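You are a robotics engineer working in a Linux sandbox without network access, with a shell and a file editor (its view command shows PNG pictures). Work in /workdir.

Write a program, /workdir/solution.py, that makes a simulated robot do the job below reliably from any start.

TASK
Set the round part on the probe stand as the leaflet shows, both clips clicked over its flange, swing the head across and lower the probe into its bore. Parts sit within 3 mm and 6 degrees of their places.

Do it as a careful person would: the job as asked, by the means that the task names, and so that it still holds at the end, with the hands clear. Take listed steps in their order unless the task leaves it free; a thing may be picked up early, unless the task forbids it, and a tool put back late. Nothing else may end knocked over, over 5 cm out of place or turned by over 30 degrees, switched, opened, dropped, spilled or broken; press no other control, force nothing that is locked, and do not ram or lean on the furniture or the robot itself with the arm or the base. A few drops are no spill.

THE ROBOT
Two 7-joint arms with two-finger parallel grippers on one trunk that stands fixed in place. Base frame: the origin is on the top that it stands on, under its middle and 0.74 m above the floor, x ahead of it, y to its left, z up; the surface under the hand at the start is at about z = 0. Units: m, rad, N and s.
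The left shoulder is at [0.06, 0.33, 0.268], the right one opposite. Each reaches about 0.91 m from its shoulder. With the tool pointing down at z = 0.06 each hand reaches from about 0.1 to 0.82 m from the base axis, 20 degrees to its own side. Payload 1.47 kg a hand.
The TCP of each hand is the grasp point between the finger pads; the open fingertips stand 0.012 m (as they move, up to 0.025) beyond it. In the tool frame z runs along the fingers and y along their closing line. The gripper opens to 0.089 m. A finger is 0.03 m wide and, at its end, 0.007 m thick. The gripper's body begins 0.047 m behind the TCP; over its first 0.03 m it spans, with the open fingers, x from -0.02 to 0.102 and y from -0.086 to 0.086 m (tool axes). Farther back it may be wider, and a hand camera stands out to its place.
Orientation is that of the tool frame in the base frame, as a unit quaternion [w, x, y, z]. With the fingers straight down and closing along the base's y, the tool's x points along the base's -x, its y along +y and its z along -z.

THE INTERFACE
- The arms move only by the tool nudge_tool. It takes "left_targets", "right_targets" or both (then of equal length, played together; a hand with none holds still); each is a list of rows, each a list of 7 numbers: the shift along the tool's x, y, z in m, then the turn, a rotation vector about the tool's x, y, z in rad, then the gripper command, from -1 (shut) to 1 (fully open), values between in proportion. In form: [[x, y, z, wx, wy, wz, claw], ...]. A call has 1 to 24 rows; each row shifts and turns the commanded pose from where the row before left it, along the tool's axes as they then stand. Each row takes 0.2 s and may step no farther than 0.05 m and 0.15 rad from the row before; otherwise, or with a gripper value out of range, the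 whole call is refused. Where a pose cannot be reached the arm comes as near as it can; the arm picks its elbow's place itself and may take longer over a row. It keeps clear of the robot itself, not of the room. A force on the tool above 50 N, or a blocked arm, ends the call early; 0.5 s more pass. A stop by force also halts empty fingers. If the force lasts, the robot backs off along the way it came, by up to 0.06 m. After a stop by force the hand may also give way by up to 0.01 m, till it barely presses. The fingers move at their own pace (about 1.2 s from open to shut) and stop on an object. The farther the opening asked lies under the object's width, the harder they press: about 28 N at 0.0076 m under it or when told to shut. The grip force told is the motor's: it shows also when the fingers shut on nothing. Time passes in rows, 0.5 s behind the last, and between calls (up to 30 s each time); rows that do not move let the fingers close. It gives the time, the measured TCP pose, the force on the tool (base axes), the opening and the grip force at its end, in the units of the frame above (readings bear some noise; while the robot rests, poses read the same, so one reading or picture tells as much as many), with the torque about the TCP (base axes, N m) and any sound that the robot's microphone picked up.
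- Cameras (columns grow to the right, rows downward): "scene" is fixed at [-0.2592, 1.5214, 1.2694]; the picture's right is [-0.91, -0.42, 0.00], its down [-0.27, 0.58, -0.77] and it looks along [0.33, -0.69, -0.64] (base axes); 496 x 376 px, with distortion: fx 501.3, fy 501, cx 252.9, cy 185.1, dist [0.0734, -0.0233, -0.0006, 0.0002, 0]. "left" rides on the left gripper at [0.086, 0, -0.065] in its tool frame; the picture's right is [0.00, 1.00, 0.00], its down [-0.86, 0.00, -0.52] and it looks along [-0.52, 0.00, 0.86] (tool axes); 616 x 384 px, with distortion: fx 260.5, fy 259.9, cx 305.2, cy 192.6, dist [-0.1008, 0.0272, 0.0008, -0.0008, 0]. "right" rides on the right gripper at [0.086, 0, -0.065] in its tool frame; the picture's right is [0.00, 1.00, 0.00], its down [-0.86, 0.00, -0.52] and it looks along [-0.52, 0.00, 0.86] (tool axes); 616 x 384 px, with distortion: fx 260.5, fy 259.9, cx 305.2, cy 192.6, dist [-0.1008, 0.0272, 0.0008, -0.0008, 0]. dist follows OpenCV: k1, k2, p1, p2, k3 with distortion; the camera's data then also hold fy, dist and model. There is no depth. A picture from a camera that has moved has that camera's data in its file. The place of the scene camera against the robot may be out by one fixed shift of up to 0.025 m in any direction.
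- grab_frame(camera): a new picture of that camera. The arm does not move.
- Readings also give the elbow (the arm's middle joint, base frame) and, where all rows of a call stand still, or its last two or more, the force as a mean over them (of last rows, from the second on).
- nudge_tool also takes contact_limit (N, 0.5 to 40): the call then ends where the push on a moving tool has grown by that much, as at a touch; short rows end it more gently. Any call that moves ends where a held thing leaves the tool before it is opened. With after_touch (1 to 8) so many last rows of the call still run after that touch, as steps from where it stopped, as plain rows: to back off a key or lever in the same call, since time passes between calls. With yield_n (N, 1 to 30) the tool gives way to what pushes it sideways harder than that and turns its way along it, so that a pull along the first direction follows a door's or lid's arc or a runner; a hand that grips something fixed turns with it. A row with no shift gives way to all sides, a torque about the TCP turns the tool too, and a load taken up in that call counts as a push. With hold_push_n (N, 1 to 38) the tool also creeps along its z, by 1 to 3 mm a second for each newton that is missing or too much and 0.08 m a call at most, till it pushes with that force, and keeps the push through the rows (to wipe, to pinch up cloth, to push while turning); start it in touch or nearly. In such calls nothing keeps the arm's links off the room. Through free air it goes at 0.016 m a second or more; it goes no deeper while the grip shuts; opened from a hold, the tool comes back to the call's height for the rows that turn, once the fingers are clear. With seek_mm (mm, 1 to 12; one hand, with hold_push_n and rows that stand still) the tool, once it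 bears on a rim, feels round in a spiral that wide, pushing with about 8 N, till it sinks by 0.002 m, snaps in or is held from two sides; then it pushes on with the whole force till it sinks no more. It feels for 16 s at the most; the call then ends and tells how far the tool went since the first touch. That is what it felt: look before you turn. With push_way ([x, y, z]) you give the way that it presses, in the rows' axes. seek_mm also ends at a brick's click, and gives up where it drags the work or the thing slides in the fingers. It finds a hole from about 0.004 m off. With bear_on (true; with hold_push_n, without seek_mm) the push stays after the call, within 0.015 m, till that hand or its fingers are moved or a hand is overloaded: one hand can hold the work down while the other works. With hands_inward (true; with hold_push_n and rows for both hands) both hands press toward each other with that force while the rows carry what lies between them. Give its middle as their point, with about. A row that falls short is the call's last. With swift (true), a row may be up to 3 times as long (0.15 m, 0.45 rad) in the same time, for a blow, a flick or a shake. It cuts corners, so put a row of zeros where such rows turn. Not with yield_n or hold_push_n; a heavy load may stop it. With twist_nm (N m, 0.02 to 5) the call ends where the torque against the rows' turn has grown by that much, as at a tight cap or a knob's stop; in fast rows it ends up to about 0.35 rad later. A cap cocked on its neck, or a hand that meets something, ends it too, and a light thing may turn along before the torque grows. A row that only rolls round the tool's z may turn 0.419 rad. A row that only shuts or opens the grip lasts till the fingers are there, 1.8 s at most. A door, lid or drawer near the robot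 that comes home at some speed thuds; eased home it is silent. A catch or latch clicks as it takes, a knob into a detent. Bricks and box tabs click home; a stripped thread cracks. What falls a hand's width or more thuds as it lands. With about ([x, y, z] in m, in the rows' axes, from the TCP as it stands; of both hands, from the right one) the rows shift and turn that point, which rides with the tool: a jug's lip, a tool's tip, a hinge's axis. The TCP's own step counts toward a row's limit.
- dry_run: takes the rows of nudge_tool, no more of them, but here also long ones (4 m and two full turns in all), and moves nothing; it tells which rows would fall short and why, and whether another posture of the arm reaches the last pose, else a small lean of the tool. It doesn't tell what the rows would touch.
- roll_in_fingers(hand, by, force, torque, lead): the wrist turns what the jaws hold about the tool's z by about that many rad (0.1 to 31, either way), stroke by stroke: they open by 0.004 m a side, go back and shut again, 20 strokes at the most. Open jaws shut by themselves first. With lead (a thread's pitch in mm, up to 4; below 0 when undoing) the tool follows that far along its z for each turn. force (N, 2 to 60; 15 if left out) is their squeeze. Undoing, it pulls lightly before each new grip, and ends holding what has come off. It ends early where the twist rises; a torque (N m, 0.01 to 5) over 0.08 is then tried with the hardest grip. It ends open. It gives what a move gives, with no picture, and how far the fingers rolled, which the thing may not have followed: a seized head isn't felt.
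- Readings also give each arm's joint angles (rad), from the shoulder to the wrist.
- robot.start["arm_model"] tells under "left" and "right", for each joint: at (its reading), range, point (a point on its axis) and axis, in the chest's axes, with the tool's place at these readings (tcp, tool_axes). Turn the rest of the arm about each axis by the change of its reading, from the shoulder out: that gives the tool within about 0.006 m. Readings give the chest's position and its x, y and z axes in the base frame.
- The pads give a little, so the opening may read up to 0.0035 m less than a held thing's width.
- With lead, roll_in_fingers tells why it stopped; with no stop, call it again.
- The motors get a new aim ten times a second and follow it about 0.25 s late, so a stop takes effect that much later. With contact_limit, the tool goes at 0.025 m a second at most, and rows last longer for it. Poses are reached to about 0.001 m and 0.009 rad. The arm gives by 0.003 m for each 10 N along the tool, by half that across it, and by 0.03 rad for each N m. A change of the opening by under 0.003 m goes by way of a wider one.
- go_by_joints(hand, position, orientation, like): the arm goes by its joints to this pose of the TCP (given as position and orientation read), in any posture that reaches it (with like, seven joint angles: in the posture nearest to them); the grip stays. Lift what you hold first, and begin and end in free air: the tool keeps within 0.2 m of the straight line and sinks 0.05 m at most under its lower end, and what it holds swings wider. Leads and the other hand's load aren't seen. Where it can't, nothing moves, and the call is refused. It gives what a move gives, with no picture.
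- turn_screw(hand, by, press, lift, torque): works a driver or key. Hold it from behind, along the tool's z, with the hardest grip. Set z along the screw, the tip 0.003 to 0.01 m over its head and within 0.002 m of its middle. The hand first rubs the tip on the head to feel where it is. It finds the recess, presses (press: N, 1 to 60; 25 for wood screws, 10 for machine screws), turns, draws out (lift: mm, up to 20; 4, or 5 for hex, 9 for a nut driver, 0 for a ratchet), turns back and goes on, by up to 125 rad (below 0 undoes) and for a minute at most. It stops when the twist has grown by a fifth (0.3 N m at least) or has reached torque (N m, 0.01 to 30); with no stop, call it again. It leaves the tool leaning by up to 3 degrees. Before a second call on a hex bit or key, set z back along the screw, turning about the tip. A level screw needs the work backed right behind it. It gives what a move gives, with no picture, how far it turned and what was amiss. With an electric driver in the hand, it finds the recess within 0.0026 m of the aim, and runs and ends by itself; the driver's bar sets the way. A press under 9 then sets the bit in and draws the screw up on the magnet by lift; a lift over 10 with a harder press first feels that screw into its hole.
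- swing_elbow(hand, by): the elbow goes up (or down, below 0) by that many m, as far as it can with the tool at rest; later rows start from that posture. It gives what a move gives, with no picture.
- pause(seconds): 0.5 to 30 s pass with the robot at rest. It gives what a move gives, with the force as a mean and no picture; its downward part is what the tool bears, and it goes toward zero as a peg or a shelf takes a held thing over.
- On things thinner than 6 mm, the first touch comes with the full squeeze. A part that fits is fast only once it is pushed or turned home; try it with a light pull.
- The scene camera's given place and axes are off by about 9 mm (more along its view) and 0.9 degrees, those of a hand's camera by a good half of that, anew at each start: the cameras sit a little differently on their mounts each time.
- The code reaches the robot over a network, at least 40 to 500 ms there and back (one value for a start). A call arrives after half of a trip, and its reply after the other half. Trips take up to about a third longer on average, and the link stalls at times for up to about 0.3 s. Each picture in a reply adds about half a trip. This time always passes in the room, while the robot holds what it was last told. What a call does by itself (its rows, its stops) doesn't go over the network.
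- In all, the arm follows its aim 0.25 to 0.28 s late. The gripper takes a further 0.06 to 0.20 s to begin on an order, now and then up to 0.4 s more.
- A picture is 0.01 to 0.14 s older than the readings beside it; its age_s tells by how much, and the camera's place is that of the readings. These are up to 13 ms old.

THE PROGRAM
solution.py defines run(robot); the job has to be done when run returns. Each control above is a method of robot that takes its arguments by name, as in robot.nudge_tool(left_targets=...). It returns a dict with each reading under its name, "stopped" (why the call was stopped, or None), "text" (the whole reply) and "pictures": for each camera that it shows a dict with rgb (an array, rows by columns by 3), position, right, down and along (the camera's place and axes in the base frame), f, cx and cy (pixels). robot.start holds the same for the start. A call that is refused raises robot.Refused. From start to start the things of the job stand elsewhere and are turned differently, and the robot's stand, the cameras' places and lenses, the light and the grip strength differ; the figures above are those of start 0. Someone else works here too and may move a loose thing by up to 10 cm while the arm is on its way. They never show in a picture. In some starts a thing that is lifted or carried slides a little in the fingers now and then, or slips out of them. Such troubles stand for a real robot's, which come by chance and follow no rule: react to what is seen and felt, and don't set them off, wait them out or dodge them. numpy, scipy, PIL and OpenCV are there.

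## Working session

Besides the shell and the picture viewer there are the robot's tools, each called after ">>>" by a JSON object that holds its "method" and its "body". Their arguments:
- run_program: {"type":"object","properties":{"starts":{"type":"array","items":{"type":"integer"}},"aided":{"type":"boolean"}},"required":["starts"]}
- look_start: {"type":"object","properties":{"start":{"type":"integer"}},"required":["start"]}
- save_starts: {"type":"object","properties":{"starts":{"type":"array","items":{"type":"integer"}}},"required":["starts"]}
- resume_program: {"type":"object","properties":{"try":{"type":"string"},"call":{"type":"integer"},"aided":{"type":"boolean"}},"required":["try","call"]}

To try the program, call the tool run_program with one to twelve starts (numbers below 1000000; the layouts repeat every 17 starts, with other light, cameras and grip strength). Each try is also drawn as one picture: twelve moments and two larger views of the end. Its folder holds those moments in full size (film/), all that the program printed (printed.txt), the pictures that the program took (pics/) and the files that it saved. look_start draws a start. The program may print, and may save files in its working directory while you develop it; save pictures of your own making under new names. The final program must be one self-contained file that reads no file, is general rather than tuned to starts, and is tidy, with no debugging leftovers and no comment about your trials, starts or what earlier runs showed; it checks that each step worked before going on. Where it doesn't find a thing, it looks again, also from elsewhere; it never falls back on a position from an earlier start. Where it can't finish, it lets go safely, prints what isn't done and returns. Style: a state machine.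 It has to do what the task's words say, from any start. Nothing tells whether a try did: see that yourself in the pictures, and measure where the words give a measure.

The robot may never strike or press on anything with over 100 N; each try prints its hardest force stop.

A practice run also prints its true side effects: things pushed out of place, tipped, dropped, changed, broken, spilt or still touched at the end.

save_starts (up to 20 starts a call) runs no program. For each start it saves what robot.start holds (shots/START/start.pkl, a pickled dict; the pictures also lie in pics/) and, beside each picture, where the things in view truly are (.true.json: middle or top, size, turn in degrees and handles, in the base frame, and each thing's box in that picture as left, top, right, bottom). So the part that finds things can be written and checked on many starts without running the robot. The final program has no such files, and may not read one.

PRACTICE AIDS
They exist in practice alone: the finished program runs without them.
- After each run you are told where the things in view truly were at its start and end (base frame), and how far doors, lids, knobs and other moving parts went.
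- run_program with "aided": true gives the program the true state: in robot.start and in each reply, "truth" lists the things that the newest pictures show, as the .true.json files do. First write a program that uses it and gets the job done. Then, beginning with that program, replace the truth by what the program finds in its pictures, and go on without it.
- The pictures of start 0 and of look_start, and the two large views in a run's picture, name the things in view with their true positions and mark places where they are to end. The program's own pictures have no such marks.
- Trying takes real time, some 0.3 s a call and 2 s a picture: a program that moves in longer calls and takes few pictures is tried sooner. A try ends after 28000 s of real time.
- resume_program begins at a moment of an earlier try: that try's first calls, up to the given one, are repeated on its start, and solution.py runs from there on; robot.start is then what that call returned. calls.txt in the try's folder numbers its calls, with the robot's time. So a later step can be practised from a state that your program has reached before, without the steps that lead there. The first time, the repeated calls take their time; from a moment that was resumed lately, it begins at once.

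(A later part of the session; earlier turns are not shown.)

>>> {"method": "run_program", "body": {"starts": [102,103,104,105,106,107,108,109,110,111,112,113]}}

```text
start 102: the program ran to its end; ended at 922 s after 579 calls; force stops 0; side effects: none; picture: runs/041_start102/film.png
truly, at the start (base frame, m): glass insert middle [0.332, 0.675, 0.007], turned 53.0 degrees; round part middle [0.126, 0.548, 0.012], turned -125.0 degrees; centring pin middle [0.351, 0.215, 0.019], turned -169.0 degrees; centring pin middle [0.081, 0.405, 0.019], turned -157.0 degrees; centring pin middle [0.16, 0.37, 0.006], turned -149.0 degrees; stage clip middle [0.198, 0.33, 0.007], turned -29.0 degrees; stage clip middle [0.348, 0.356, 0.007], turned -23.0 degrees; leaflet middle [0.623, -0.115, 0.133], turned -90.0 degrees; blue mandrel middle [0.058, 0.75, 0.025], turned 90.0 degrees; blue mandrel middle [0.112, 0.75, 0.025], turned 90.0 degrees; blue mandrel middle [0.058, 0.804, 0.025], turned 90.0 degrees; datum ball middle [0.166, 0.75, 0.031], turned 90.0 degrees; blue mandrel middle [0.112, 0.804, 0.025], turned 90.0 degrees; datum ball middle [0.166, 0.804, 0.031], turned 90.0 degrees; carrying knob middle [-0.01, 0.818, 0.02], turned 90.0 degrees; mandrel holder middle [0.139, 0.777, 0.01], turned -90.0 degrees
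truly, at the end (base frame, m): glass insert middle [0.265, 0.518, 0.042], turned -25.0 degrees; round part middle [0.264, 0.518, 0.061], turned 113.0 degrees; centring pin middle [0.299, 0.518, 0.047], turned 54.0 degrees; centring pin middle [0.239, 0.544, 0.047], turned -145.0 degrees; centring pin middle [0.239, 0.493, 0.047], turned -57.0 degrees; stage clip middle [0.264, 0.558, 0.052], turned 0.0 degrees; stage clip middle [0.264, 0.478, 0.052], turned 180.0 degrees; small probe head middle [0.304, 0.503, 0.15], slid to 0.05 (shut 0.0, open 0.05); swivel column middle [0.386, 0.518, 0.118], turned to 89.7 degrees (shut 0.0, open 90.0); pin holder middle [0.269, 0.34, 0.01], turned -90.0 degrees; datum ball middle [0.166, 0.75, 0.031], turned 90.0 degrees; blue mandrel middle [0.112, 0.75, 0.025], turned 90.0 degrees; leaflet middle [0.586, 0.473, 0.133], turned -99.0 degrees; mandrel holder middle [0.139, 0.777, 0.01], turned -90.0 degrees; blue mandrel middle [0.058, 0.75, 0.025], turned 90.0 degrees
truly, parts that move: small probe head slides from 0 (shut) to 50 (open) mm: 0 at the start, 0 to 50 on the way, 50 at the end; swivel column turns from 0 (shut) to 90 (open) degrees: 0 at the start, 0 to 90 on the way, 89.7 at the end
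done: the part is clipped to the stand and the probe is in its bore
real 1239 cpu 141 seated 7

start 103: the program ran to its end; ended at 1706 s after 1021 calls; force stops 0; side effects: none; picture: runs/041_start103/film.png
truly, at the start (base frame, m): glass insert middle [0.248, 0.472, 0.007], turned -74.0 degrees; round part middle [0.412, 0.451, 0.012], turned 124.0 degrees; centring pin middle [0.135, 0.239, 0.019], turned 46.0 degrees; centring pin middle [0.434, 0.239, 0.019], turned -155.0 degrees; centring pin middle [0.364, 0.024, 0.019], turned -148.0 degrees; stage clip middle [0.167, 0.078, 0.007], turned 103.0 degrees; stage clip middle [0.134, 0.111, 0.007], turned -176.0 degrees; small probe head middle [0.37, 0.4, 0.2], slid to 0.0 (shut 0.0, open 0.05); swivel column middle [0.386, 0.318, 0.118], turned to 0.0 degrees (shut 0.0, open 90.0); datum ball middle [0.22, 0.604, 0.031], turned 90.0 degrees; clear window ring middle [0.436, -0.129, 0.004], turned 90.0 degrees; leaflet middle [0.609, 0.245, 0.133], turned -94.0 degrees; leaflet middle [0.393, 0.785, 0.133], turned -90.0 degrees; blue bezel middle [0.276, -0.112, 0.004], turned -90.0 degrees; mandrel holder middle [0.139, 0.577, 0.01], turned -90.0 degrees; pin holder middle [0.229, 0.129, 0.01], turned -60.0 degrees
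truly, at the end (base frame, m): glass insert middle [0.264, 0.317, 0.042], turned -166.0 degrees; round part middle [0.263, 0.316, 0.061], turned 44.0 degrees; centring pin middle [0.3, 0.318, 0.047], turned -21.0 degrees; centring pin middle [0.239, 0.344, 0.047], turned -63.0 degrees; centring pin middle [0.238, 0.292, 0.047], turned 134.0 degrees; stage clip middle [0.264, 0.277, 0.052], turned -179.0 degrees; stage clip middle [0.264, 0.359, 0.052], turned 0.0 degrees; small probe head middle [0.304, 0.303, 0.15], slid to 0.05 (shut 0.0, open 0.05); swivel column middle [0.386, 0.318, 0.118], turned to 89.7 degrees (shut 0.0, open 90.0); pin holder middle [0.228, 0.129, 0.01], turned -60.0 degrees; blue mandrel middle [0.112, 0.55, 0.025], turned 90.0 degrees; datum ball middle [0.22, 0.604, 0.031], turned 90.0 degrees; leaflet middle [0.609, 0.245, 0.133], turned -94.0 degrees; mandrel holder middle [0.139, 0.577, 0.01], turned -90.0 degrees; blue mandrel middle [0.058, 0.55, 0.025], turned 90.0 degrees
truly, parts that move: small probe head slides from 0 (shut) to 50 (open) mm: 0 at the start, 0 to 50 on the way, 50 at the end; swivel column turns from 0 (shut) to 90 (open) degrees: 0 at the start, 0 to 90 on the way, 89.7 at the end
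setback: the fingers did not close on the clip
setback: the arm does not keep to its route
setback: the hand is caught, or has lost its load
setback: the left clip has sprung out again
setback: the left clip has sprung out again
setback: the hand cannot get at the centring pin from above
done: the part is clipped to the stand and the probe is in its bore
real 2035 cpu 250 seated 7

start 104: the program ran to its end; ended at 1304 s after 678 calls; force stops 0; side effects: none; picture: runs/041_start104/film.png
truly, at the start (base frame, m): glass insert middle [0.136, 0.204, 0.007], turned -99.0 degrees; round part middle [0.36, 0.503, 0.012], turned 99.0 degrees; centring pin middle [0.169, 0.31, 0.019], turned 12.0 degrees; centring pin middle [0.387, 0.225, 0.019], turned -104.0 degrees; centring pin middle [0.365, 0.064, 0.019], turned -96.0 degrees; stage clip middle [0.172, 0.401, 0.007], turned 133.0 degrees; stage clip middle [0.401, 0.148, 0.007], turned -169.0 degrees; datum ball middle [0.166, 0.604, 0.031], turned 90.0 degrees; datum ball middle [0.22, 0.604, 0.031], turned 90.0 degrees; inspection pallet middle [0.159, 0.785, 0.037], turned -90.0 degrees; blue mandrel middle [0.112, 0.604, 0.025], turned 90.0 degrees; leaflet middle [0.393, 0.785, 0.133], turned -90.0 degrees; datum ball middle [0.166, 0.55, 0.031], turned 90.0 degrees; blue mandrel middle [0.058, 0.604, 0.025], turned 90.0 degrees; mandrel holder middle [0.139, 0.577, 0.01], turned -90.0 degrees; leaflet middle [0.581, 0.202, 0.133], turned -79.0 degrees
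truly, at the end (base frame, m): glass insert middle [0.264, 0.319, 0.042], turned -117.0 degrees; round part middle [0.264, 0.319, 0.061], turned 109.0 degrees; centring pin middle [0.239, 0.344, 0.047], turned 41.0 degrees; centring pin middle [0.3, 0.318, 0.047], turned -92.0 degrees; centring pin middle [0.238, 0.293, 0.047], turned 145.0 degrees; stage clip middle [0.264, 0.359, 0.052], turned -1.0 degrees; stage clip middle [0.264, 0.278, 0.052], turned 180.0 degrees; small probe head middle [0.304, 0.303, 0.15], slid to 0.05 (shut 0.0, open 0.05); swivel column middle [0.386, 0.318, 0.118], turned to 89.7 degrees (shut 0.0, open 90.0); pin holder middle [0.269, 0.14, 0.01], turned -90.0 degrees; datum ball middle [0.166, 0.55, 0.031], turned 90.0 degrees; blue mandrel middle [0.112, 0.55, 0.025], turned 90.0 degrees; leaflet middle [0.581, 0.202, 0.133], turned -79.0 degrees; datum ball middle [0.22, 0.604, 0.031], turned 90.0 degrees; datum ball middle [0.166, 0.604, 0.031], turned 90.0 degrees; mandrel holder middle [0.139, 0.577, 0.01], turned -90.0 degrees
truly, parts that move: small probe head slides from 0 (shut) to 50 (open) mm: 0 at the start, 0 to 50 on the way, 50 at the end; swivel column turns from 0 (shut) to 90 (open) degrees: 0 at the start, 0 to 89.9 on the way, 89.7 at the end
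setback: the round part does not sit as it should
setback: the hand is caught, or has lost its load
done: the part is clipped to the stand and the probe is in its bore
real 1552 cpu 175 seated 7

start 105: the program ran to its end; ended at 890 s after 536 calls; force stops 0; side effects: none; picture: runs/041_start105/film.png
truly, at the start (base frame, m): glass insert middle [0.205, 0.534, 0.007], turned -24.0 degrees; round part middle [0.109, 0.432, 0.012], turned -171.0 degrees; centring pin middle [0.175, 0.312, 0.019], turned -8.0 degrees; centring pin middle [0.386, 0.234, 0.019], turned -78.0 degrees; centring pin middle [0.312, 0.126, 0.019], turned -60.0 degrees; stage clip middle [0.175, 0.244, 0.007], turned 59.0 degrees; stage clip middle [0.139, 0.164, 0.007], turned 51.0 degrees; blue mandrel middle [0.058, 0.704, 0.025], turned 90.0 degrees; blue mandrel middle [0.112, 0.704, 0.025], turned 90.0 degrees; blue mandrel middle [0.058, 0.65, 0.025], turned 90.0 degrees; carrying knob middle [-0.01, 0.718, 0.02], turned 90.0 degrees; datum ball middle [0.166, 0.704, 0.031], turned 90.0 degrees; blue mandrel middle [0.112, 0.65, 0.025], turned 90.0 degrees; clear window ring middle [0.436, -0.029, 0.004], turned 90.0 degrees; carrying knob middle [-0.01, 0.78, 0.02], turned 90.0 degrees; datum ball middle [0.166, 0.65, 0.031], turned 90.0 degrees
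truly, at the end (base frame, m): glass insert middle [0.264, 0.418, 0.042], turned 8.0 degrees; round part middle [0.264, 0.418, 0.061], turned -154.0 degrees; centring pin middle [0.3, 0.418, 0.047], turned 90.0 degrees; centring pin middle [0.239, 0.443, 0.047], turned -37.0 degrees; centring pin middle [0.239, 0.393, 0.047], turned 63.0 degrees; stage clip middle [0.264, 0.459, 0.052], turned 0.0 degrees; stage clip middle [0.264, 0.378, 0.052], turned 180.0 degrees; small probe head middle [0.304, 0.403, 0.15], slid to 0.05 (shut 0.0, open 0.05); swivel column middle [0.386, 0.418, 0.118], turned to 89.9 degrees (shut 0.0, open 90.0); pin holder middle [0.27, 0.241, 0.01], turned -90.0 degrees; datum ball middle [0.166, 0.65, 0.031], turned 90.0 degrees; blue mandrel middle [0.112, 0.65, 0.025], turned 90.0 degrees; datum ball middle [0.22, 0.704, 0.031], turned 90.0 degrees; leaflet middle [0.606, 0.362, 0.133], turned -94.0 degrees; datum ball middle [0.166, 0.704, 0.031], turned 90.0 degrees; mandrel holder middle [0.139, 0.677, 0.01], turned -90.0 degrees
truly, parts that move: small probe head slides from 0 (shut) to 50 (open) mm: 0 at the start, 0 to 50 on the way, 50 at the end; swivel column turns from 0 (shut) to 90 (open) degrees: 0 at the start, 0 to 90 on the way, 89.9 at the end
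done: the part is clipped to the stand and the probe is in its bore
real 1193 cpu 122 seated 7

start 106: the program ran to its end; ended at 1506 s after 842 calls; force stops 0; side effects: none; picture: runs/041_start106/film.png
truly, at the start (base frame, m): glass insert middle [0.092, 0.66, 0.007], turned 59.0 degrees; round part middle [0.118, 0.519, 0.012], turned -26.0 degrees; centring pin middle [0.285, 0.243, 0.019], turned 30.0 degrees; centring pin middle [0.232, 0.607, 0.019], turned -133.0 degrees; centring pin middle [0.343, 0.246, 0.019], turned 81.0 degrees; stage clip middle [0.166, 0.419, 0.007], turned 115.0 degrees; stage clip middle [0.408, 0.371, 0.007], turned -109.0 degrees; blue mandrel middle [0.058, 0.75, 0.025], turned 90.0 degrees; blue mandrel middle [0.112, 0.75, 0.025], turned 90.0 degrees; blue mandrel middle [0.058, 0.804, 0.025], turned 90.0 degrees; datum ball middle [0.166, 0.75, 0.031], turned 90.0 degrees; blue mandrel middle [0.112, 0.804, 0.025], turned 90.0 degrees; leaflet middle [0.623, -0.115, 0.133], turned -90.0 degrees; datum ball middle [0.166, 0.804, 0.031], turned 90.0 degrees; carrying knob middle [-0.01, 0.818, 0.02], turned 90.0 degrees; clear window ring middle [0.436, 0.071, 0.004], turned 90.0 degrees
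truly, at the end (base frame, m): glass insert middle [0.263, 0.518, 0.042], turned 41.0 degrees; round part middle [0.263, 0.52, 0.061], turned -116.0 degrees; centring pin middle [0.373, 0.216, 0.019], turned 88.0 degrees; centring pin middle [0.3, 0.518, 0.047], turned 21.0 degrees; centring pin middle [0.238, 0.544, 0.047], turned 144.0 degrees; stage clip middle [0.264, 0.478, 0.052], turned 180.0 degrees; stage clip middle [0.264, 0.559, 0.052], turned -1.0 degrees; clear window ring middle [0.436, 0.071, 0.004], turned 90.0 degrees; blue bezel middle [0.276, 0.088, 0.004], turned -90.0 degrees; pin holder middle [0.268, 0.338, 0.01], turned -91.0 degrees; leaflet middle [0.584, 0.422, 0.133], turned -97.0 degrees; swivel column middle [0.386, 0.518, 0.118], turned to 0.0 degrees (shut 0.0, open 90.0); lamp housing middle [0.292, -0.115, 0.037], turned -90.0 degrees; small probe head middle [0.37, 0.6, 0.2], slid to 0.0 (shut 0.0, open 0.05); leaflet middle [0.623, -0.115, 0.133], turned -90.0 degrees
truly, parts that move: small probe head slides from 0 (shut) to 50 (open) mm: 0 at the start, 0 to 0 on the way, 0 at the end; swivel column turns from 0 (shut) to 90 (open) degrees: 0 at the start, 0 to 0 on the way, 0 at the end
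setback: the centring pin does not go into its hole
setback: the centring pin does not go into its hole
setback: the centring pin does not go into its hole
setback: the centring pin does not go into its hole
setback: the centring pin does not go into its hole
not done: setting centring pin 1, setting centring pin 3, swinging the head across and lowering the probe
real 1921 cpu 274 seated 5

start 107: the program ran to its end; ended at 1201 s after 582 calls; force stops 0; side effects: none; picture: runs/041_start107/film.png
truly, at the start (base frame, m): glass insert middle [0.112, 0.231, 0.007], turned 2.0 degrees; round part middle [0.357, 0.496, 0.012], turned -131.0 degrees; centring pin middle [0.417, 0.164, 0.019], turned -115.0 degrees; centring pin middle [0.163, 0.271, 0.019], turned 70.0 degrees; centring pin middle [0.097, 0.116, 0.019], turned -163.0 degrees; stage clip middle [0.361, 0.089, 0.007], turned -101.0 degrees; stage clip middle [0.162, 0.159, 0.007], turned 26.0 degrees; small probe head middle [0.37, 0.4, 0.2], slid to 0.0 (shut 0.0, open 0.05); swivel column middle [0.386, 0.318, 0.118], turned to 0.0 degrees (shut 0.0, open 90.0); leaflet middle [0.571, 0.224, 0.133], turned -87.0 degrees; pin holder middle [0.269, 0.14, 0.01], turned -90.0 degrees; clear window ring middle [0.436, -0.129, 0.004], turned 90.0 degrees; blue bezel middle [0.276, -0.112, 0.004], turned -90.0 degrees; leaflet middle [0.392, 0.785, 0.133], turned -90.0 degrees; mandrel holder middle [0.139, 0.577, 0.01], turned -90.0 degrees
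truly, at the end (base frame, m): glass insert middle [0.265, 0.318, 0.042], turned -43.0 degrees; round part middle [0.265, 0.318, 0.061], turned -24.0 degrees; centring pin middle [0.239, 0.292, 0.047], turned -123.0 degrees; centring pin middle [0.3, 0.318, 0.047], turned -19.0 degrees; centring pin middle [0.239, 0.343, 0.047], turned -43.0 degrees; stage clip middle [0.264, 0.359, 0.052], turned 0.0 degrees; stage clip middle [0.264, 0.278, 0.052], turned 179.0 degrees; small probe head middle [0.304, 0.303, 0.15], slid to 0.05 (shut 0.0, open 0.05); swivel column middle [0.386, 0.318, 0.118], turned to 90.0 degrees (shut 0.0, open 90.0); datum ball middle [0.22, 0.604, 0.031], turned 90.0 degrees; blue mandrel middle [0.112, 0.55, 0.025], turned 90.0 degrees; mandrel holder middle [0.139, 0.577, 0.01], turned -90.0 degrees; pin holder middle [0.269, 0.14, 0.01], turned -90.0 degrees; leaflet middle [0.571, 0.224, 0.133], turned -87.0 degrees; leaflet middle [0.392, 0.785, 0.133], turned -90.0 degrees
truly, parts that move: small probe head slides from 0 (shut) to 50 (open) mm: 0 at the start, 0 to 50 on the way, 50 at the end; swivel column turns from 0 (shut) to 90 (open) degrees: 0 at the start, 0 to 90 on the way, 90 at the end
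setback: no clip is to be seen
done: the part is clipped to the stand and the probe is in its bore
real 1444 cpu 144 seated 7

start 108: the program ran to its end; ended at 1111 s after 737 calls; force stops 0; side effects: none; picture: runs/041_start108/film.png
truly, at the start (base frame, m): round part middle [0.354, 0.5, 0.012], turned 59.0 degrees; centring pin middle [0.28, 0.265, 0.019], turned -64.0 degrees; centring pin middle [0.314, 0.045, 0.019], turned 74.0 degrees; centring pin middle [0.38, 0.193, 0.019], turned -103.0 degrees; stage clip middle [0.067, 0.25, 0.01], turned -113.0 degrees; stage clip middle [0.393, 0.267, 0.007], turned 23.0 degrees; small probe head middle [0.37, 0.45, 0.2], slid to 0.0 (shut 0.0, open 0.05); swivel column middle [0.386, 0.368, 0.118], turned to 0.0 degrees (shut 0.0, open 90.0); leaflet middle [0.623, -0.265, 0.133], turned -90.0 degrees; lamp housing middle [0.291, -0.265, 0.037], turned -90.0 degrees; leaflet middle [0.596, 0.263, 0.133], turned -87.0 degrees; clear window ring middle [0.436, -0.079, 0.004], turned 90.0 degrees; leaflet middle [0.393, 0.835, 0.133], turned -90.0 degrees; blue bezel middle [0.276, -0.062, 0.004], turned -90.0 degrees; pin holder middle [0.269, 0.19, 0.01], turned -90.0 degrees
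truly, at the end (base frame, m): glass insert middle [0.264, 0.367, 0.042], turned -36.0 degrees; round part middle [0.264, 0.368, 0.061], turned 5.0 degrees; centring pin middle [0.3, 0.368, 0.047], turned -126.0 degrees; centring pin middle [0.239, 0.343, 0.047], turned -13.0 degrees; centring pin middle [0.239, 0.394, 0.047], turned -113.0 degrees; stage clip middle [0.263, 0.327, 0.052], turned -176.0 degrees; stage clip middle [0.264, 0.409, 0.052], turned -2.0 degrees; small probe head middle [0.304, 0.353, 0.15], slid to 0.05 (shut 0.0, open 0.05); swivel column middle [0.386, 0.368, 0.118], turned to 89.6 degrees (shut 0.0, open 90.0); mandrel holder middle [0.139, 0.627, 0.01], turned -90.0 degrees; pin holder middle [0.269, 0.19, 0.01], turned -90.0 degrees; carrying knob middle [-0.01, 0.668, 0.02], turned 90.0 degrees; carrying knob middle [-0.01, 0.73, 0.02], turned 90.0 degrees; leaflet middle [0.393, 0.835, 0.133], turned -90.0 degrees; leaflet middle [0.596, 0.263, 0.133], turned -87.0 degrees
truly, parts that move: small probe head slides from 0 (shut) to 50 (open) mm: 0 at the start, 0 to 50 on the way, 50 at the end; swivel column turns from 0 (shut) to 90 (open) degrees: 0 at the start, 0 to 90 on the way, 89.6 at the end
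setback: the arm does not keep to its route
done: the part is clipped to the stand and the probe is in its bore
real 1431 cpu 162 seated 7

start 109: the program ran to its end; ended at 1035 s after 559 calls; force stops 0; side effects: none; picture: runs/041_start109/film.png
truly, at the start (base frame, m): glass insert middle [0.11, 0.639, 0.007], turned 137.0 degrees; round part middle [0.358, 0.684, 0.012], turned -108.0 degrees; centring pin middle [0.147, 0.54, 0.019], turned -163.0 degrees; centring pin middle [0.259, 0.383, 0.019], turned -41.0 degrees; centring pin middle [0.189, 0.395, 0.019], turned -2.0 degrees; stage clip middle [0.074, 0.556, 0.007], turned 39.0 degrees; stage clip middle [0.274, 0.266, 0.007], turned -178.0 degrees; blue mandrel middle [0.058, 0.75, 0.025], turned 90.0 degrees; blue mandrel middle [0.112, 0.75, 0.025], turned 90.0 degrees; clear window ring middle [0.436, 0.071, 0.004], turned 90.0 degrees; blue mandrel middle [0.058, 0.804, 0.025], turned 90.0 degrees; datum ball middle [0.166, 0.75, 0.031], turned 90.0 degrees; blue mandrel middle [0.112, 0.804, 0.025], turned 90.0 degrees; datum ball middle [0.166, 0.804, 0.031], turned 90.0 degrees; carrying knob middle [-0.01, 0.818, 0.02], turned 90.0 degrees; mandrel holder middle [0.139, 0.777, 0.01], turned -90.0 degrees
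truly, at the end (base frame, m): glass insert middle [0.263, 0.518, 0.042], turned 91.0 degrees; round part middle [0.264, 0.519, 0.061], turned -1.0 degrees; centring pin middle [0.238, 0.493, 0.047], turned 12.0 degrees; centring pin middle [0.3, 0.518, 0.047], turned -167.0 degrees; centring pin middle [0.239, 0.544, 0.047], turned -97.0 degrees; stage clip middle [0.264, 0.478, 0.052], turned 179.0 degrees; stage clip middle [0.264, 0.559, 0.052], turned 0.0 degrees; small probe head middle [0.304, 0.503, 0.15], slid to 0.05 (shut 0.0, open 0.05); swivel column middle [0.386, 0.518, 0.118], turned to 89.7 degrees (shut 0.0, open 90.0); datum ball middle [0.166, 0.75, 0.031], turned 90.0 degrees; blue mandrel middle [0.112, 0.75, 0.025], turned 90.0 degrees; pin holder middle [0.345, 0.284, 0.01], turned -94.0 degrees; datum ball middle [0.22, 0.804, 0.031], turned 90.0 degrees; datum ball middle [0.166, 0.804, 0.031], turned 90.0 degrees; leaflet middle [0.576, 0.366, 0.133], turned -87.0 degrees; mandrel holder middle [0.139, 0.777, 0.01], turned -90.0 degrees
truly, parts that move: small probe head slides from 0 (shut) to 50 (open) mm: 0 at the start, 0 to 50 on the way, 50 at the end; swivel column turns from 0 (shut) to 90 (open) degrees: 0 at the start, 0 to 90 on the way, 89.7 at the end
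done: the part is clipped to the stand and the probe is in its bore
real 1320 cpu 147 seated 7

start 110: the program ran to its end; ended at 902 s after 523 calls; force stops 0; side effects: none; picture: runs/041_start110/film.png
truly, at the start (base frame, m): glass insert middle [0.379, 0.482, 0.007], turned 31.0 degrees; round part middle [0.168, 0.769, 0.012], turned -67.0 degrees; centring pin middle [0.239, 0.523, 0.012], turned -69.0 degrees; centring pin middle [0.309, 0.311, 0.019], turned 180.0 degrees; centring pin middle [0.272, 0.348, 0.006], turned 166.0 degrees; stage clip middle [0.244, 0.33, 0.007], turned -178.0 degrees; stage clip middle [0.154, 0.65, 0.007], turned -67.0 degrees; leaflet middle [0.623, -0.015, 0.133], turned -90.0 degrees; blue mandrel middle [0.058, 0.85, 0.025], turned 90.0 degrees; blue mandrel middle [0.112, 0.85, 0.025], turned 90.0 degrees; datum ball middle [0.166, 0.85, 0.031], turned 90.0 degrees; blue mandrel middle [0.058, 0.904, 0.025], turned 90.0 degrees; small probe head middle [0.37, 0.7, 0.2], slid to 0.0 (shut 0.0, open 0.05); blue mandrel middle [0.112, 0.904, 0.025], turned 90.0 degrees; clear window ring middle [0.436, 0.171, 0.004], turned 90.0 degrees; lamp housing middle [0.291, -0.015, 0.037], turned -90.0 degrees
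truly, at the end (base frame, m): round part middle [0.263, 0.618, 0.061], turned 10.0 degrees; centring pin middle [0.238, 0.644, 0.047], turned -67.0 degrees; centring pin middle [0.299, 0.618, 0.047], turned -108.0 degrees; centring pin middle [0.239, 0.592, 0.047], turned -165.0 degrees; stage clip middle [0.264, 0.658, 0.052], turned 0.0 degrees; stage clip middle [0.264, 0.578, 0.052], turned -180.0 degrees; small probe head middle [0.304, 0.603, 0.15], slid to 0.05 (shut 0.0, open 0.05); swivel column middle [0.386, 0.618, 0.118], turned to 89.8 degrees (shut 0.0, open 90.0); pin holder middle [0.269, 0.44, 0.01], turned -90.0 degrees; leaflet middle [0.566, 0.465, 0.133], turned -96.0 degrees; datum ball middle [0.166, 0.85, 0.031], turned 90.0 degrees; blue bezel middle [0.276, 0.188, 0.004], turned -90.0 degrees
truly, parts that move: small probe head slides from 0 (shut) to 50 (open) mm: 0 at the start, 0 to 50 on the way, 50 at the end; swivel column turns from 0 (shut) to 90 (open) degrees: 0 at the start, 0 to 90 on the way, 89.8 at the end
done: the part is clipped to the stand and the probe is in its bore
real 1174 cpu 130 seated 7

start 111: the program ran to its end; ended at 881 s after 550 calls; force stops 0; side effects: none; picture: runs/041_start111/film.png
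truly, at the start (base frame, m): glass insert middle [0.332, 0.699, 0.007], turned 154.0 degrees; round part middle [0.118, 0.499, 0.012], turned 167.0 degrees; centring pin middle [0.24, 0.425, 0.019], turned 40.0 degrees; centring pin middle [0.193, 0.333, 0.019], turned -72.0 degrees; centring pin middle [0.389, 0.38, 0.019], turned 106.0 degrees; stage clip middle [0.403, 0.42, 0.007], turned 63.0 degrees; stage clip middle [0.197, 0.257, 0.007], turned -84.0 degrees; blue mandrel middle [0.058, 0.75, 0.025], turned 90.0 degrees; blue mandrel middle [0.112, 0.75, 0.025], turned 90.0 degrees; leaflet middle [0.623, -0.115, 0.133], turned -90.0 degrees; blue mandrel middle [0.058, 0.804, 0.025], turned 90.0 degrees; datum ball middle [0.166, 0.75, 0.031], turned 90.0 degrees; blue mandrel middle [0.112, 0.804, 0.025], turned 90.0 degrees; datum ball middle [0.166, 0.804, 0.031], turned 90.0 degrees; clear window ring middle [0.436, 0.071, 0.004], turned 90.0 degrees; carrying knob middle [-0.01, 0.818, 0.02], turned 90.0 degrees
truly, at the end (base frame, m): glass insert middle [0.264, 0.517, 0.042], turned 72.0 degrees; round part middle [0.264, 0.517, 0.061], turned 55.0 degrees; centring pin middle [0.3, 0.518, 0.047], turned 122.0 degrees; centring pin middle [0.239, 0.493, 0.047], turned 13.0 degrees; centring pin middle [0.238, 0.543, 0.047], turned 57.0 degrees; stage clip middle [0.264, 0.559, 0.052], turned -1.0 degrees; stage clip middle [0.264, 0.477, 0.052], turned 180.0 degrees; small probe head middle [0.304, 0.502, 0.15], slid to 0.05 (shut 0.0, open 0.05); swivel column middle [0.386, 0.518, 0.118], turned to 90.0 degrees (shut 0.0, open 90.0); pin holder middle [0.28, 0.32, 0.01], turned -82.0 degrees; datum ball middle [0.166, 0.75, 0.031], turned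 90.0 degrees; blue mandrel middle [0.112, 0.75, 0.025], turned 90.0 degrees; datum ball middle [0.22, 0.804, 0.031], turned 90.0 degrees; leaflet middle [0.561, 0.361, 0.133], turned -88.0 degrees; datum ball middle [0.166, 0.804, 0.031], turned 90.0 degrees; mandrel holder middle [0.139, 0.777, 0.01], turned -90.0 degrees
truly, parts that move: small probe head slides from 0 (shut) to 50 (open) mm: 0 at the start, 0 to 50 on the way, 50 at the end; swivel column turns from 0 (shut) to 90 (open) degrees: 0 at the start, 0 to 90 on the way, 90 at the end
done: the part is clipped to the stand and the probe is in its bore
real 1204 cpu 127 seated 7

start 112: the program ran to its end; ended at 944 s after 562 calls; force stops 0; side effects: none; picture: runs/041_start112/film.png
truly, at the start (base frame, m): glass insert middle [0.318, 0.694, 0.007], turned -121.0 degrees; round part middle [0.152, 0.658, 0.012], turned 6.0 degrees; centring pin middle [0.252, 0.266, 0.006], turned -8.0 degrees; centring pin middle [0.146, 0.481, 0.019], turned 26.0 degrees; centring pin middle [0.32, 0.235, 0.019], turned 79.0 degrees; stage clip middle [0.373, 0.257, 0.007], turned 52.0 degrees; stage clip middle [0.205, 0.387, 0.007], turned 177.0 degrees; blue mandrel middle [0.058, 0.75, 0.025], turned 90.0 degrees; blue mandrel middle [0.112, 0.75, 0.025], turned 90.0 degrees; blue mandrel middle [0.058, 0.804, 0.025], turned 90.0 degrees; blue mandrel middle [0.112, 0.804, 0.025], turned 90.0 degrees; datum ball middle [0.166, 0.75, 0.031], turned 90.0 degrees; datum ball middle [0.166, 0.804, 0.031], turned 90.0 degrees; carrying knob middle [-0.01, 0.818, 0.02], turned 90.0 degrees; mandrel holder middle [0.139, 0.777, 0.01], turned -90.0 degrees; clear window ring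 middle [0.436, 0.071, 0.004], turned 90.0 degrees
truly, at the end (base frame, m): round part middle [0.263, 0.518, 0.061], turned -115.0 degrees; centring pin middle [0.238, 0.493, 0.047], turned -130.0 degrees; centring pin middle [0.239, 0.544, 0.047], turned -26.0 degrees; stage clip middle [0.264, 0.559, 0.052], turned 1.0 degrees; small probe head middle [0.304, 0.503, 0.15], slid to 0.05 (shut 0.0, open 0.05); swivel column middle [0.386, 0.518, 0.118], turned to 90.0 degrees (shut 0.0, open 90.0); pin holder middle [0.273, 0.349, 0.01], turned -97.0 degrees; datum ball middle [0.166, 0.75, 0.031], turned 90.0 degrees; blue mandrel middle [0.112, 0.75, 0.025], turned 90.0 degrees; datum ball middle [0.22, 0.804, 0.031], turned 90.0 degrees; leaflet middle [0.6, 0.455, 0.133], turned -90.0 degrees; datum ball middle [0.166, 0.804, 0.031], turned 90.0 degrees; mandrel holder middle [0.139, 0.777, 0.01], turned -90.0 degrees; blue mandrel middle [0.058, 0.75, 0.025], turned 90.0 degrees; blue mandrel middle [0.112, 0.804, 0.025], turned 90.0 degrees
truly, parts that move: small probe head slides from 0 (shut) to 50 (open) mm: 0 at the start, 0 to 50 on the way, 50 at the end; swivel column turns from 0 (shut) to 90 (open) degrees: 0 at the start, 0 to 90 on the way, 90 at the end
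done: the part is clipped to the stand and the probe is in its bore
real 1245 cpu 144 seated 7

start 113: the program ran to its end; ended at 881 s after 486 calls; force stops 0; side effects: none; picture: runs/041_start113/film.png
truly, at the start (base frame, m): glass insert middle [0.147, 0.66, 0.007], turned 18.0 degrees; round part middle [0.346, 0.694, 0.012], turned 96.0 degrees; centring pin middle [0.381, 0.381, 0.019], turned 86.0 degrees; centring pin middle [0.173, 0.583, 0.019], turned -131.0 degrees; centring pin middle [0.124, 0.575, 0.019], turned -129.0 degrees; stage clip middle [0.247, 0.618, 0.007], turned 30.0 degrees; stage clip middle [0.232, 0.192, 0.007], turned 66.0 degrees; clear window ring middle [0.436, 0.071, 0.004], turned 90.0 degrees; leaflet middle [0.623, -0.115, 0.133], turned -90.0 degrees; blue mandrel middle [0.058, 0.75, 0.025], turned 90.0 degrees; blue mandrel middle [0.112, 0.75, 0.025], turned 90.0 degrees; blue mandrel middle [0.058, 0.804, 0.025], turned 90.0 degrees; datum ball middle [0.166, 0.75, 0.031], turned 90.0 degrees; blue mandrel middle [0.112, 0.804, 0.025], turned 90.0 degrees; datum ball middle [0.166, 0.804, 0.031], turned 90.0 degrees; carrying knob middle [-0.01, 0.818, 0.02], turned 90.0 degrees
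truly, at the end (base frame, m): glass insert middle [0.263, 0.518, 0.042], turned -56.0 degrees; round part middle [0.263, 0.517, 0.061], turned 23.0 degrees; centring pin middle [0.3, 0.518, 0.047], turned 107.0 degrees; centring pin middle [0.239, 0.543, 0.047], turned 164.0 degrees; centring pin middle [0.238, 0.493, 0.047], turned -25.0 degrees; stage clip middle [0.264, 0.559, 0.052], turned 2.0 degrees; stage clip middle [0.264, 0.478, 0.052], turned -180.0 degrees; small probe head middle [0.304, 0.503, 0.15], slid to 0.05 (shut 0.0, open 0.05); swivel column middle [0.386, 0.518, 0.118], turned to 89.7 degrees (shut 0.0, open 90.0); pin holder middle [0.269, 0.34, 0.01], turned -90.0 degrees; datum ball middle [0.166, 0.75, 0.031], turned 90.0 degrees; leaflet middle [0.557, 0.432, 0.133], turned -92.0 degrees; blue mandrel middle [0.112, 0.75, 0.025], turned 90.0 degrees; datum ball middle [0.22, 0.804, 0.031], turned 90.0 degrees; datum ball middle [0.166, 0.804, 0.031], turned 90.0 degrees; mandrel holder middle [0.139, 0.777, 0.01], turned -90.0 degrees
truly, parts that move: small probe head slides from 0 (shut) to 50 (open) mm: 0 at the start, 0 to 50 on the way, 50 at the end; swivel column turns from 0 (shut) to 90 (open) degrees: 0 at the start, 0 to 90 on the way, 89.7 at the end
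done: the part is clipped to the stand and the probe is in its bore
real 1119 cpu 112 seated 7
```

```bash
cd /workdir; ./lg 041_start106 | grep '^#' | grep -v 'STATE\|# load\|# cam\|# holder' | cut -c1-140 | tail -n +9
```

```text
# glass insert q0.72 mid [ 92.2 660.7 7. ] tilt 0.0 axis -15 x 18/-0
# plan the glass insert [264. 518.] 2.6 lean 0 0 width 52.0 lift [ 0. 0. 45.] at [-9. -0. 26.3]
# height 1.2 -> 1.2 lim 3.2 off [-0.1 0.3]
# check the glass insert 0.61 [ 0.5 1.4 -0.9 -0. 0.1 0. ]
# centring pin q0.75 mid [232. 607.7 18.5] tilt 0.0 axis 7 x -179/0
# plan centring pin 1 [300. 518.] 1.9 lean 10 10 width 12.0 lift [ 0. 0. 45.] at [ 9.6 -0. 39.6]
# height 10.7 -> -1.3 lim 3.1 off [ 0.5 -0.7]
# check centring pin 1 0.59 [-0.1 -0.2 0. 0. 0. 0. ]
# centring pin q0.72 mid [343.6 246.7 18.5] tilt 0.0 axis 33 x 71/-0
# plan centring pin 2 [239. 544.] 1.0 lean 0 0 width 12.0 lift [ 0. -0. 45.] at [ 9. 0. 41.4]
# height 10.7 -> 0.3 lim 2.0 off [0.1 0.3]
# check centring pin 2 0.62 [ 0.8 0.6 0. 0. 0. -0. ]
# centring pin q0.76 mid [285.3 243. 18.5] tilt 0.0 axis 111 x 170/-0
# plan centring pin 3 [239. 493.] 1.5 lean 0 0 width 12.0 lift [ 0. 0. 45.] at [-9. 0. 41.4]
# height 11.2 -> -0.2 lim 2.0 off [-1.3 -1.4]
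# check centring pin 3 0.56 [-0.2 -0.1 0. 0. 0. -0. ]
# round part q0.73 mid [ 94.9 463.8 12. ] tilt 0.0 axis 115 x -135/0
# plan the round part [264. 518.] 2.6 lean 30 30 width 36.6 lift [-0. 0. 45.] at [-20. 0. 35.]
# height -0.1 -> -0.1 lim 2.0 off [0.3 0.7]
# check the round part 0.64 [ 0.9 1.7 0.1 0.2 -1.9 0. ]
# clip q0.66 mid [408.9 371.6 7. ] tilt 86.9 axis -164 x 107/-5
# plan the left clip [264. 568.] 4.0 lean 6 90 width 16.0 lift [ 1. -4. 45.] at [-52.5 0. 20.5]
# height 8.8 -> -1.2 lim 4.0 off [-0.3 -0.1]
# check the left clip 0.67 [-0.6 0.4 0. 0. 0. -0.7]
# clip q0.61 mid [166. 419.2 7.2] tilt 88.5 axis 60 x -30/-4
# plan the table [ 36. 633.] 4.6 lean 19 19 width 12.5 lift [ 3. -2. 45.] at [-7.7 -0. 27.6]
# clip q0.63 mid [ 59.9 624.1 7.1] tilt 88.0 axis -0 x -90/-3
# plan the holder [305. 371.] 4.4 lean 8 80 width 16.0 lift [ 0. 0. 45.] at [-51.9 0. 29. ]
# height -1.6 -> -1.6 lim 2.0 off [-0.6 0.2]
# clip q0.56 mid [314.1 374. 32. ] tilt 0.0 axis 0 x 17/0
# plan the right clip [264. 468.] 1.7 lean 0 0 width 16.0 lift [ 0. 0. 45.] at [ 0. 0. 62.5]
# height 9.7 -> -0.1 lim 4.0 off [-0.3 -0. ]
# check the right clip 0.52 [ 0.1 -0.1 -0. 0. 0. -0.7]
# review centring pin 1 0.0 [-0.5 -0. 0. 0. 0. -0. ]
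# review centring pin 2 0.57 [ 0.2 0.7 0. 0. 0. -0. ]
# review centring pin 3 0.0 [-0.1 -0.1 0. 0. 0. -0. ]
# review the round part 0.63 [ 0.5 1.8 -0.2 -0.8 -0.6 -0. ]
# review the left clip 0.57 [0. 0. 0. 0. 0. 0.7]
# review the right clip 0.53 [ 0.5 -0.3 0. 0. 0. 0.4]
# centring pin q0.52 mid [298.8 520. 45.5] tilt 171.8 axis 107 x 178/3
# centring pin q0.67 mid [238.6 492.9 46.5] tilt 0.0 axis 0 x 135/0
# centring pin q0.59 mid [238.7 493.3 46.5] tilt 0.0 axis 0 x -149/0
# centring pin q0.58 mid [238.6 493.1 46.5] tilt 0.0 axis 0 x -115/0
# plan the table [ 60. 624.] 1.5 lean 10 10 width 12.0 lift [ 0. 0. 45.] at [15.6 -0. 39.6]
# centring pin q0.71 mid [ 59.9 624. 18.5] tilt 0.0 axis -161 x -171/-0
# cpu 15
# plan the table [144. 648.] 1.7 lean 0 0 width 12.0 lift [50. 8. 35.] at [ 0. -0. 27.9]
# centring pin q0.74 mid [143.9 647.7 18.5] tilt 0.0 axis -174 x 71/0
# plan centring pin 1 [300. 518.] 1.8 lean 20 20 width 12.0 lift [-0. 0. 45.] at [19.2 -0. 37.2]
# height 36.8 -> 34.3 lim 3.9 off [2. 4.1]
# SETBACK the centring pin does not go into its hole
# centring pin q0.74 mid [144.8 648.1 18.5] tilt 0.0 axis 35 x -77/0
# plan centring pin 1 [300. 518.] 3.6 lean 20 20 width 12.0 lift [-0. 0. 45.] at [19.2 0. 37.2]
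# height 36.9 -> 27.2 lim 4.3 off [-2.4 3.6]
# SETBACK the centring pin does not go into its hole
# centring pin q0.72 mid [163.4 656.2 6. ] tilt 90.0 axis 31 x 121/-29
# plan the table [366. 199.] 1.2 lean 0 0 width 12.0 lift [ 0. -0. 45.] at [-21. -0. 21.9]
# centring pin q0.72 mid [372.4 214.7 6. ] tilt 90.0 axis 70 x 160/-29
# plan the holder [305. 371.] 6.1 lean 60 30 width 12.0 lift [ 0. -0. 45.] at [ 1.5 -0. 43.1]
# height 3.1 -> 3.1 lim 7.8 off [-1.1 -0.3]
# centring pin q0.65 mid [304.6 370.7 26.5] tilt 0.0 axis 0 x -123/0
# plan centring pin 1 [300. 518.] 5.5 lean 20 20 width 12.0 lift [ 0. 0. 45.] at [19.2 0. 38.7]
# height 37.0 -> 24.9 lim 2.5 off [3.9 2.5]
# SETBACK the centring pin does not go into its hole
# height 10.6 -> 1.8 lim 2.0 off [1.7 0.3]
# centring pin q0.68 mid [304.1 368.3 26.5] tilt 0.0 axis 0 x -50/0
# plan centring pin 1 [300. 518.] 7.3 lean 20 20 width 12.0 lift [ 0. 0. 45.] at [19.2 0. 38.7]
# height 36.7 -> 34.4 lim 2.5 off [ 0.2 -4.9]
# SETBACK the centring pin does not go into its hole
# height 10.8 -> 0.5 lim 2.0 off [-0.6 0.2]
# centring pin q0.67 mid [304. 368.8 26.5] tilt 0.0 axis 0 x -35/0
# plan the table [372. 216.] 1.0 lean 0 0 width 12.0 lift [ 0. 0. 45.] at [ 9. 0. 41.4]
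# centring pin q0.74 mid [372.8 215.4 18.5] tilt 0.0 axis 17 x 113/0
# plan centring pin 1 [300. 518.] 5.2 lean 40 40 width 12.0 lift [ 0. 0. 45.] at [-25.5 0. 27.5]
# height 36.9 -> 34.0 lim 7.7 off [2.5 3.8]
# SETBACK the centring pin does not go into its hole
```

```bash
cd /workdir; ./lg 041_start103 | grep '^#' | grep -v 'STATE\|# cam\|# holder' | cut -c1-140 | tail -n +34
```

```text
# round part q0.72 mid [411.6 451.7 12. ] tilt 0.0 axis -22 x -160/0
# plan the round part [263. 318.] 2.7 lean 20 20 width 36.6 lift [ 0. -0. 45.] at [11.5 -0. 37.7]
# load [ 0.5 -0.2 0.1] [-0. -1.3 0. ]
# load [0.2 0.2 0.3] [-0. -0.1 0. ]
# height 0.1 -> 0.1 lim 2.0 off [-0.5 -1. ]
# check the round part 0.64 [-1.2 -0.9 0.7 2.4 -0.1 0. ]
# head 0.81 [39.6 0.5] now [-0.5 -1.2]
# clip q0.63 mid [134.4 111.5 7.2] tilt 88.1 axis 130 x 40/-5
# plan the table [371. 12.] 2.0 lean 2 2 width 12.5 lift [-0. -0. 45.] at [12. 0. 20.4]
# SETBACK the fingers did not close on the clip
# clip q0.64 mid [165.7 78.1 7. ] tilt 87.5 axis 48 x -42/-4
# plan the table [371. 12.] 2.9 lean 18 18 width 12.5 lift [ 3. -3. 45.] at [ 7.7 0. 27.6]
# load [-0.2 -0.1 0.2] [ 0. 0.2 -0. ]
# SETBACK the arm does not keep to its route
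# load [-0.3 0.2 0.8] [ 0. -0.1 -0. ]
# clip q0.65 mid [165.7 77.2 6.8] tilt 86.7 axis 48 x -42/-4
# plan the table [371. 12.] 2.9 lean 12 12 width 12.5 lift [ 6. -5. 44.] at [-8.7 0. 25.6]
# load [ 0.3 -0.1 1. ] [ 0. 0.2 -0. ]
# SETBACK the hand is caught, or has lost its load
# clip q0.66 mid [105.2 155.7 8.2] tilt 84.9 axis 113 x 22/6
# clip q0.64 mid [159.7 60.7 9.9] tilt 92.8 axis 54 x -36/5
# clip q0.59 mid [105.1 155.3 7.1] tilt 88.2 axis 110 x 21/-4
# plan the table [371. 12.] 3.1 lean 22 22 width 16.0 lift [-4. -1. 45.] at [50.1 -0. 6.6]
# load [0.3 0. 1. ] [0. 0.1 0. ]
# load [-0.4 -0. -0.8] [-0. 0.2 -0. ]
# clip q0.71 mid [358.7 35.8 6.7] tilt 85.9 axis 136 x 46/-3
# plan the holder [226. 74.] 4.1 lean 8 80 width 16.0 lift [-3. -3. 45.] at [-51.9 -0. 29. ]
# load [ 0. -0. 0.1] [-0. 0.5 -0. ]
# load [-0.4 0. 0.2] [ 0. 0.4 -0. ]
# height 1.0 -> 1.0 lim 2.0 off [-0.9 0.1]
# clip q0.72 mid [227.4 83.4 32. ] tilt 0.0 axis 0 x 76/0
# plan the left clip [263. 368.] 2.2 lean 10 10 width 16.0 lift [ 0. 0. 45.] at [10. 0. 60.4]
# load [0.1 0.1 0.8] [0. 0. 0.]
# load [-0.1 -0.1 -0.1] [-0. -0.3 0. ]
# height -0.1 -> -0.1 lim 4.0 off [0.6 0.7]
# SETBACK the left clip has sprung out again
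# clip q0.59 mid [262.8 359.3 52. ] tilt 0.0 axis 0 x -91/0
# plan the left clip [263. 368.] 2.5 lean 10 10 width 16.0 lift [ 0. 0. 45.] at [-16. -0. 61.9]
# load [-0.2 -0. 0.3] [-0. -0.4 0. ]
# load [-0.1 -0.1 0. ] [-0. -0.2 0. ]
# height 0.3 -> 0.3 lim 4.0 off [-0.3 0.7]
# SETBACK the left clip has sprung out again
# clip q0.62 mid [264. 358.1 52. ] tilt 0.0 axis 0 x -88/0
# plan the left clip [263. 368.] 2.8 lean 40 40 width 16.0 lift [ 0. 0. 45.] at [-38. 0. 53.]
# load [-1.2 -0.3 0.6] [-0. -0.3 0. ]
# load [-0.8 -0.2 0.4] [-0. -0.3 -0. ]
# height 7.9 -> -1.2 lim 4.0 off [ 0.5 -0.3]
# check the left clip 0.53 [-0. -0.1 0. 0. 0. -1. ]
# clip q0.73 mid [160.4 60.7 7. ] tilt 87.1 axis 53 x -37/-4
# plan the table [336. 25.] 1.9 lean 7 7 width 12.5 lift [-0. 0. 45.] at [-8.7 -0. 24.1]
# load [ 0.4 -0.3 1.3] [-0. 0.6 -0. ]
# load [-0.2 0.1 0.2] [-0. -0. -0.]
# clip q0.70 mid [360.1 37.5 7.3] tilt 88.6 axis 45 x -45/-5
# plan the holder [225. 74.] 4.2 lean 9 80 width 16.0 lift [-0. 0. 45.] at [-51.9 -0. 29. ]
# load [ 0.1 -0.1 0.3] [-0. 1.1 -0. ]
# load [-0.5 -0.1 -0. ] [ 0. -0.1 -0. ]
# height 11.0 -> 0.1 lim 2.0 off [ 0.2 -0.2]
# clip q0.64 mid [234.1 71.6 32. ] tilt 0.0 axis 0 x -16/0
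# plan the right clip [263. 268.] 1.7 lean 10 10 width 16.0 lift [ 0. 0. 45.] at [ 7. 0. 60.4]
# load [0.3 0.1 1.1] [ 0. -0. 0.]
# load [0.1 0. 0.6] [-0. -0.1 -0. ]
# height 9.4 -> 0.2 lim 4.0 off [ 0.8 -0.6]
# check the right clip 0.57 [-0.4 -0.5 0. 0. 0. 3.9]
# review centring pin 1 0.57 [ 0.1 -0. -0. 0. 0. 0. ]
# review centring pin 2 0.62 [-0.2 0.8 -0. 0. 0. -0. ]
# review centring pin 3 0.0 [-1.3 -1.5 0. 0. 0. 0. ]
# review the round part 0.6 [-1.2 -1.6 -0.5 0.4 -0.1 0. ]
# review the left clip 0.67 [ 0.1 -0.2 -0. 0. 0. 1.1]
# review the right clip 0.63 [-0.1 0. 0. 0. 0. 0.8]
# centring pin q0.60 mid [236.8 291.5 46.5] tilt 0.0 axis 0 x -61/0
# SETBACK the hand cannot get at the centring pin from above
# centring pin q0.61 mid [237. 291.3 46.5] tilt 0.0 axis 0 x -60/0
# check centring pin 3 0.55 [-1.3 -1.3 -0. 0. 0. 0. ]
# head 0.88 [0.4 0.3] now [91.4 -1. ]
# head 0.83 [90. 0.2] now [89.9 49.9]
# head 0.81 [ 89.7 -49.7] now [89.7 49.7]
```

```bash
cd /workdir; ./lg 041_start104 | grep '^#' | grep -v 'STATE\|# cam\|# holder' | cut -c1-140 | grep -B6 -A7 SETBACK; echo; ./lg 041_start107 | grep '^#' | grep -v 'STATE\|# cam\|# holder\|# load' | cut -c1-140 | (head -9; grep -A4 SETBACK)
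```

```text
# check centring pin 3 0.66 [-0.4 0.2 0. 0. 0. -0. ]
# round part q0.80 mid [360.3 503.8 12. ] tilt 0.0 axis 153 x -152/-0
# plan the round part [264. 319.] 7.7 lean 40 40 width 36.6 lift [-61. -15. 13.] at [22.3 -0. 33.4]
# load [ 0.9 0. -0.4] [-0. -0.8 0. ]
# load [1.8 0. 0.7] [-0. -2.2 0. ]
# height 12.0 -> 7.0 lim 2.0 off [-1.1 0.9]
# SETBACK the round part does not sit as it should
# check the round part 0.16 [-5. 6.5 3.5 6. 9.9 -0.5]
# round part q0.64 mid [258.9 328.5 69.2] tilt 18.2 axis -39 x -103/-8
# plan the round part [264. 319.] 2.3 lean 8 10 width 36.6 lift [-0. -0. 45.] at [-11.8 -0. 36.9]
# load [ 0.7 -0.1 -0.6] [-0. -2.3 0. ]
# load [-0.1 0.4 -1.1] [-0. -0.9 -0. ]
# height -0.7 -> -0.7 lim 2.0 off [ 0.4 -0.1]
# check the round part 0.55 [ 0.5 0.8 0.2 1.9 -0.8 0. ]
--
# load [-0.1 0.2 0.1] [ 0. -0.1 0. ]
# height 1.3 -> 1.3 lim 4.0 off [-0.1 -0.2]
# check the left clip 0.51 [-0. -0.2 0. 0. 0. 1.2]
# clip q0.64 mid [401.2 149. 6.9] tilt 86.6 axis 137 x 47/-4
# plan the holder [305. 111.] 4.0 lean 7 80 width 16.0 lift [ 0. 0. 45.] at [-51.9 -0. 29. ]
# load [0. 0.2 0.4] [-0. -0.4 -0. ]
# SETBACK the hand is caught, or has lost its load
# clip q0.63 mid [400.2 160.5 7.8] tilt 89.6 axis 136 x 46/-6
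# clip q0.66 mid [400.3 160.7 6.8] tilt 86.3 axis 136 x 47/-4
# plan the holder [239. 95.] 5.9 lean 8 80 width 16.0 lift [ 3. 3. 45.] at [-51.9 0. 29. ]
# load [-0. 0.1 -0. ] [ 0. -0.5 -0. ]
# load [ 0.6 -0.1 0.2] [ 0. 0.2 -0. ]
# height 0.3 -> 0.3 lim 2.0 off [-0.1 -0.2]
# clip q0.62 mid [248.2 92.6 32. ] tilt 0.0 axis 0 x -15/0

# cpu 33
# glass insert q0.72 mid [113. 231.1 7. ] tilt 0.0 axis -119 x -76/-0
# centring pin q0.65 mid [163.8 270.4 18.5] tilt 0.0 axis 52 x -85/0
# centring pin q0.61 mid [ 97. 114.8 18.9] tilt 11.9 axis 64 x 116/-7
# centring pin q0.52 mid [417.5 164.5 18.5] tilt 0.0 axis 161 x 69/0
# round part q0.71 mid [356.2 495.3 12. ] tilt 0.0 axis -144 x 120/0
# clip q0.55 mid [362.7 88. 13.1] tilt 86.7 axis -158 x 110/33
# clip q0.55 mid [162.2 159.5 8.5] tilt 88.1 axis -29 x -119/-9
# glass insert q0.65 mid [112.9 230.3 7. ] tilt 0.0 axis 130 x -75/0
```

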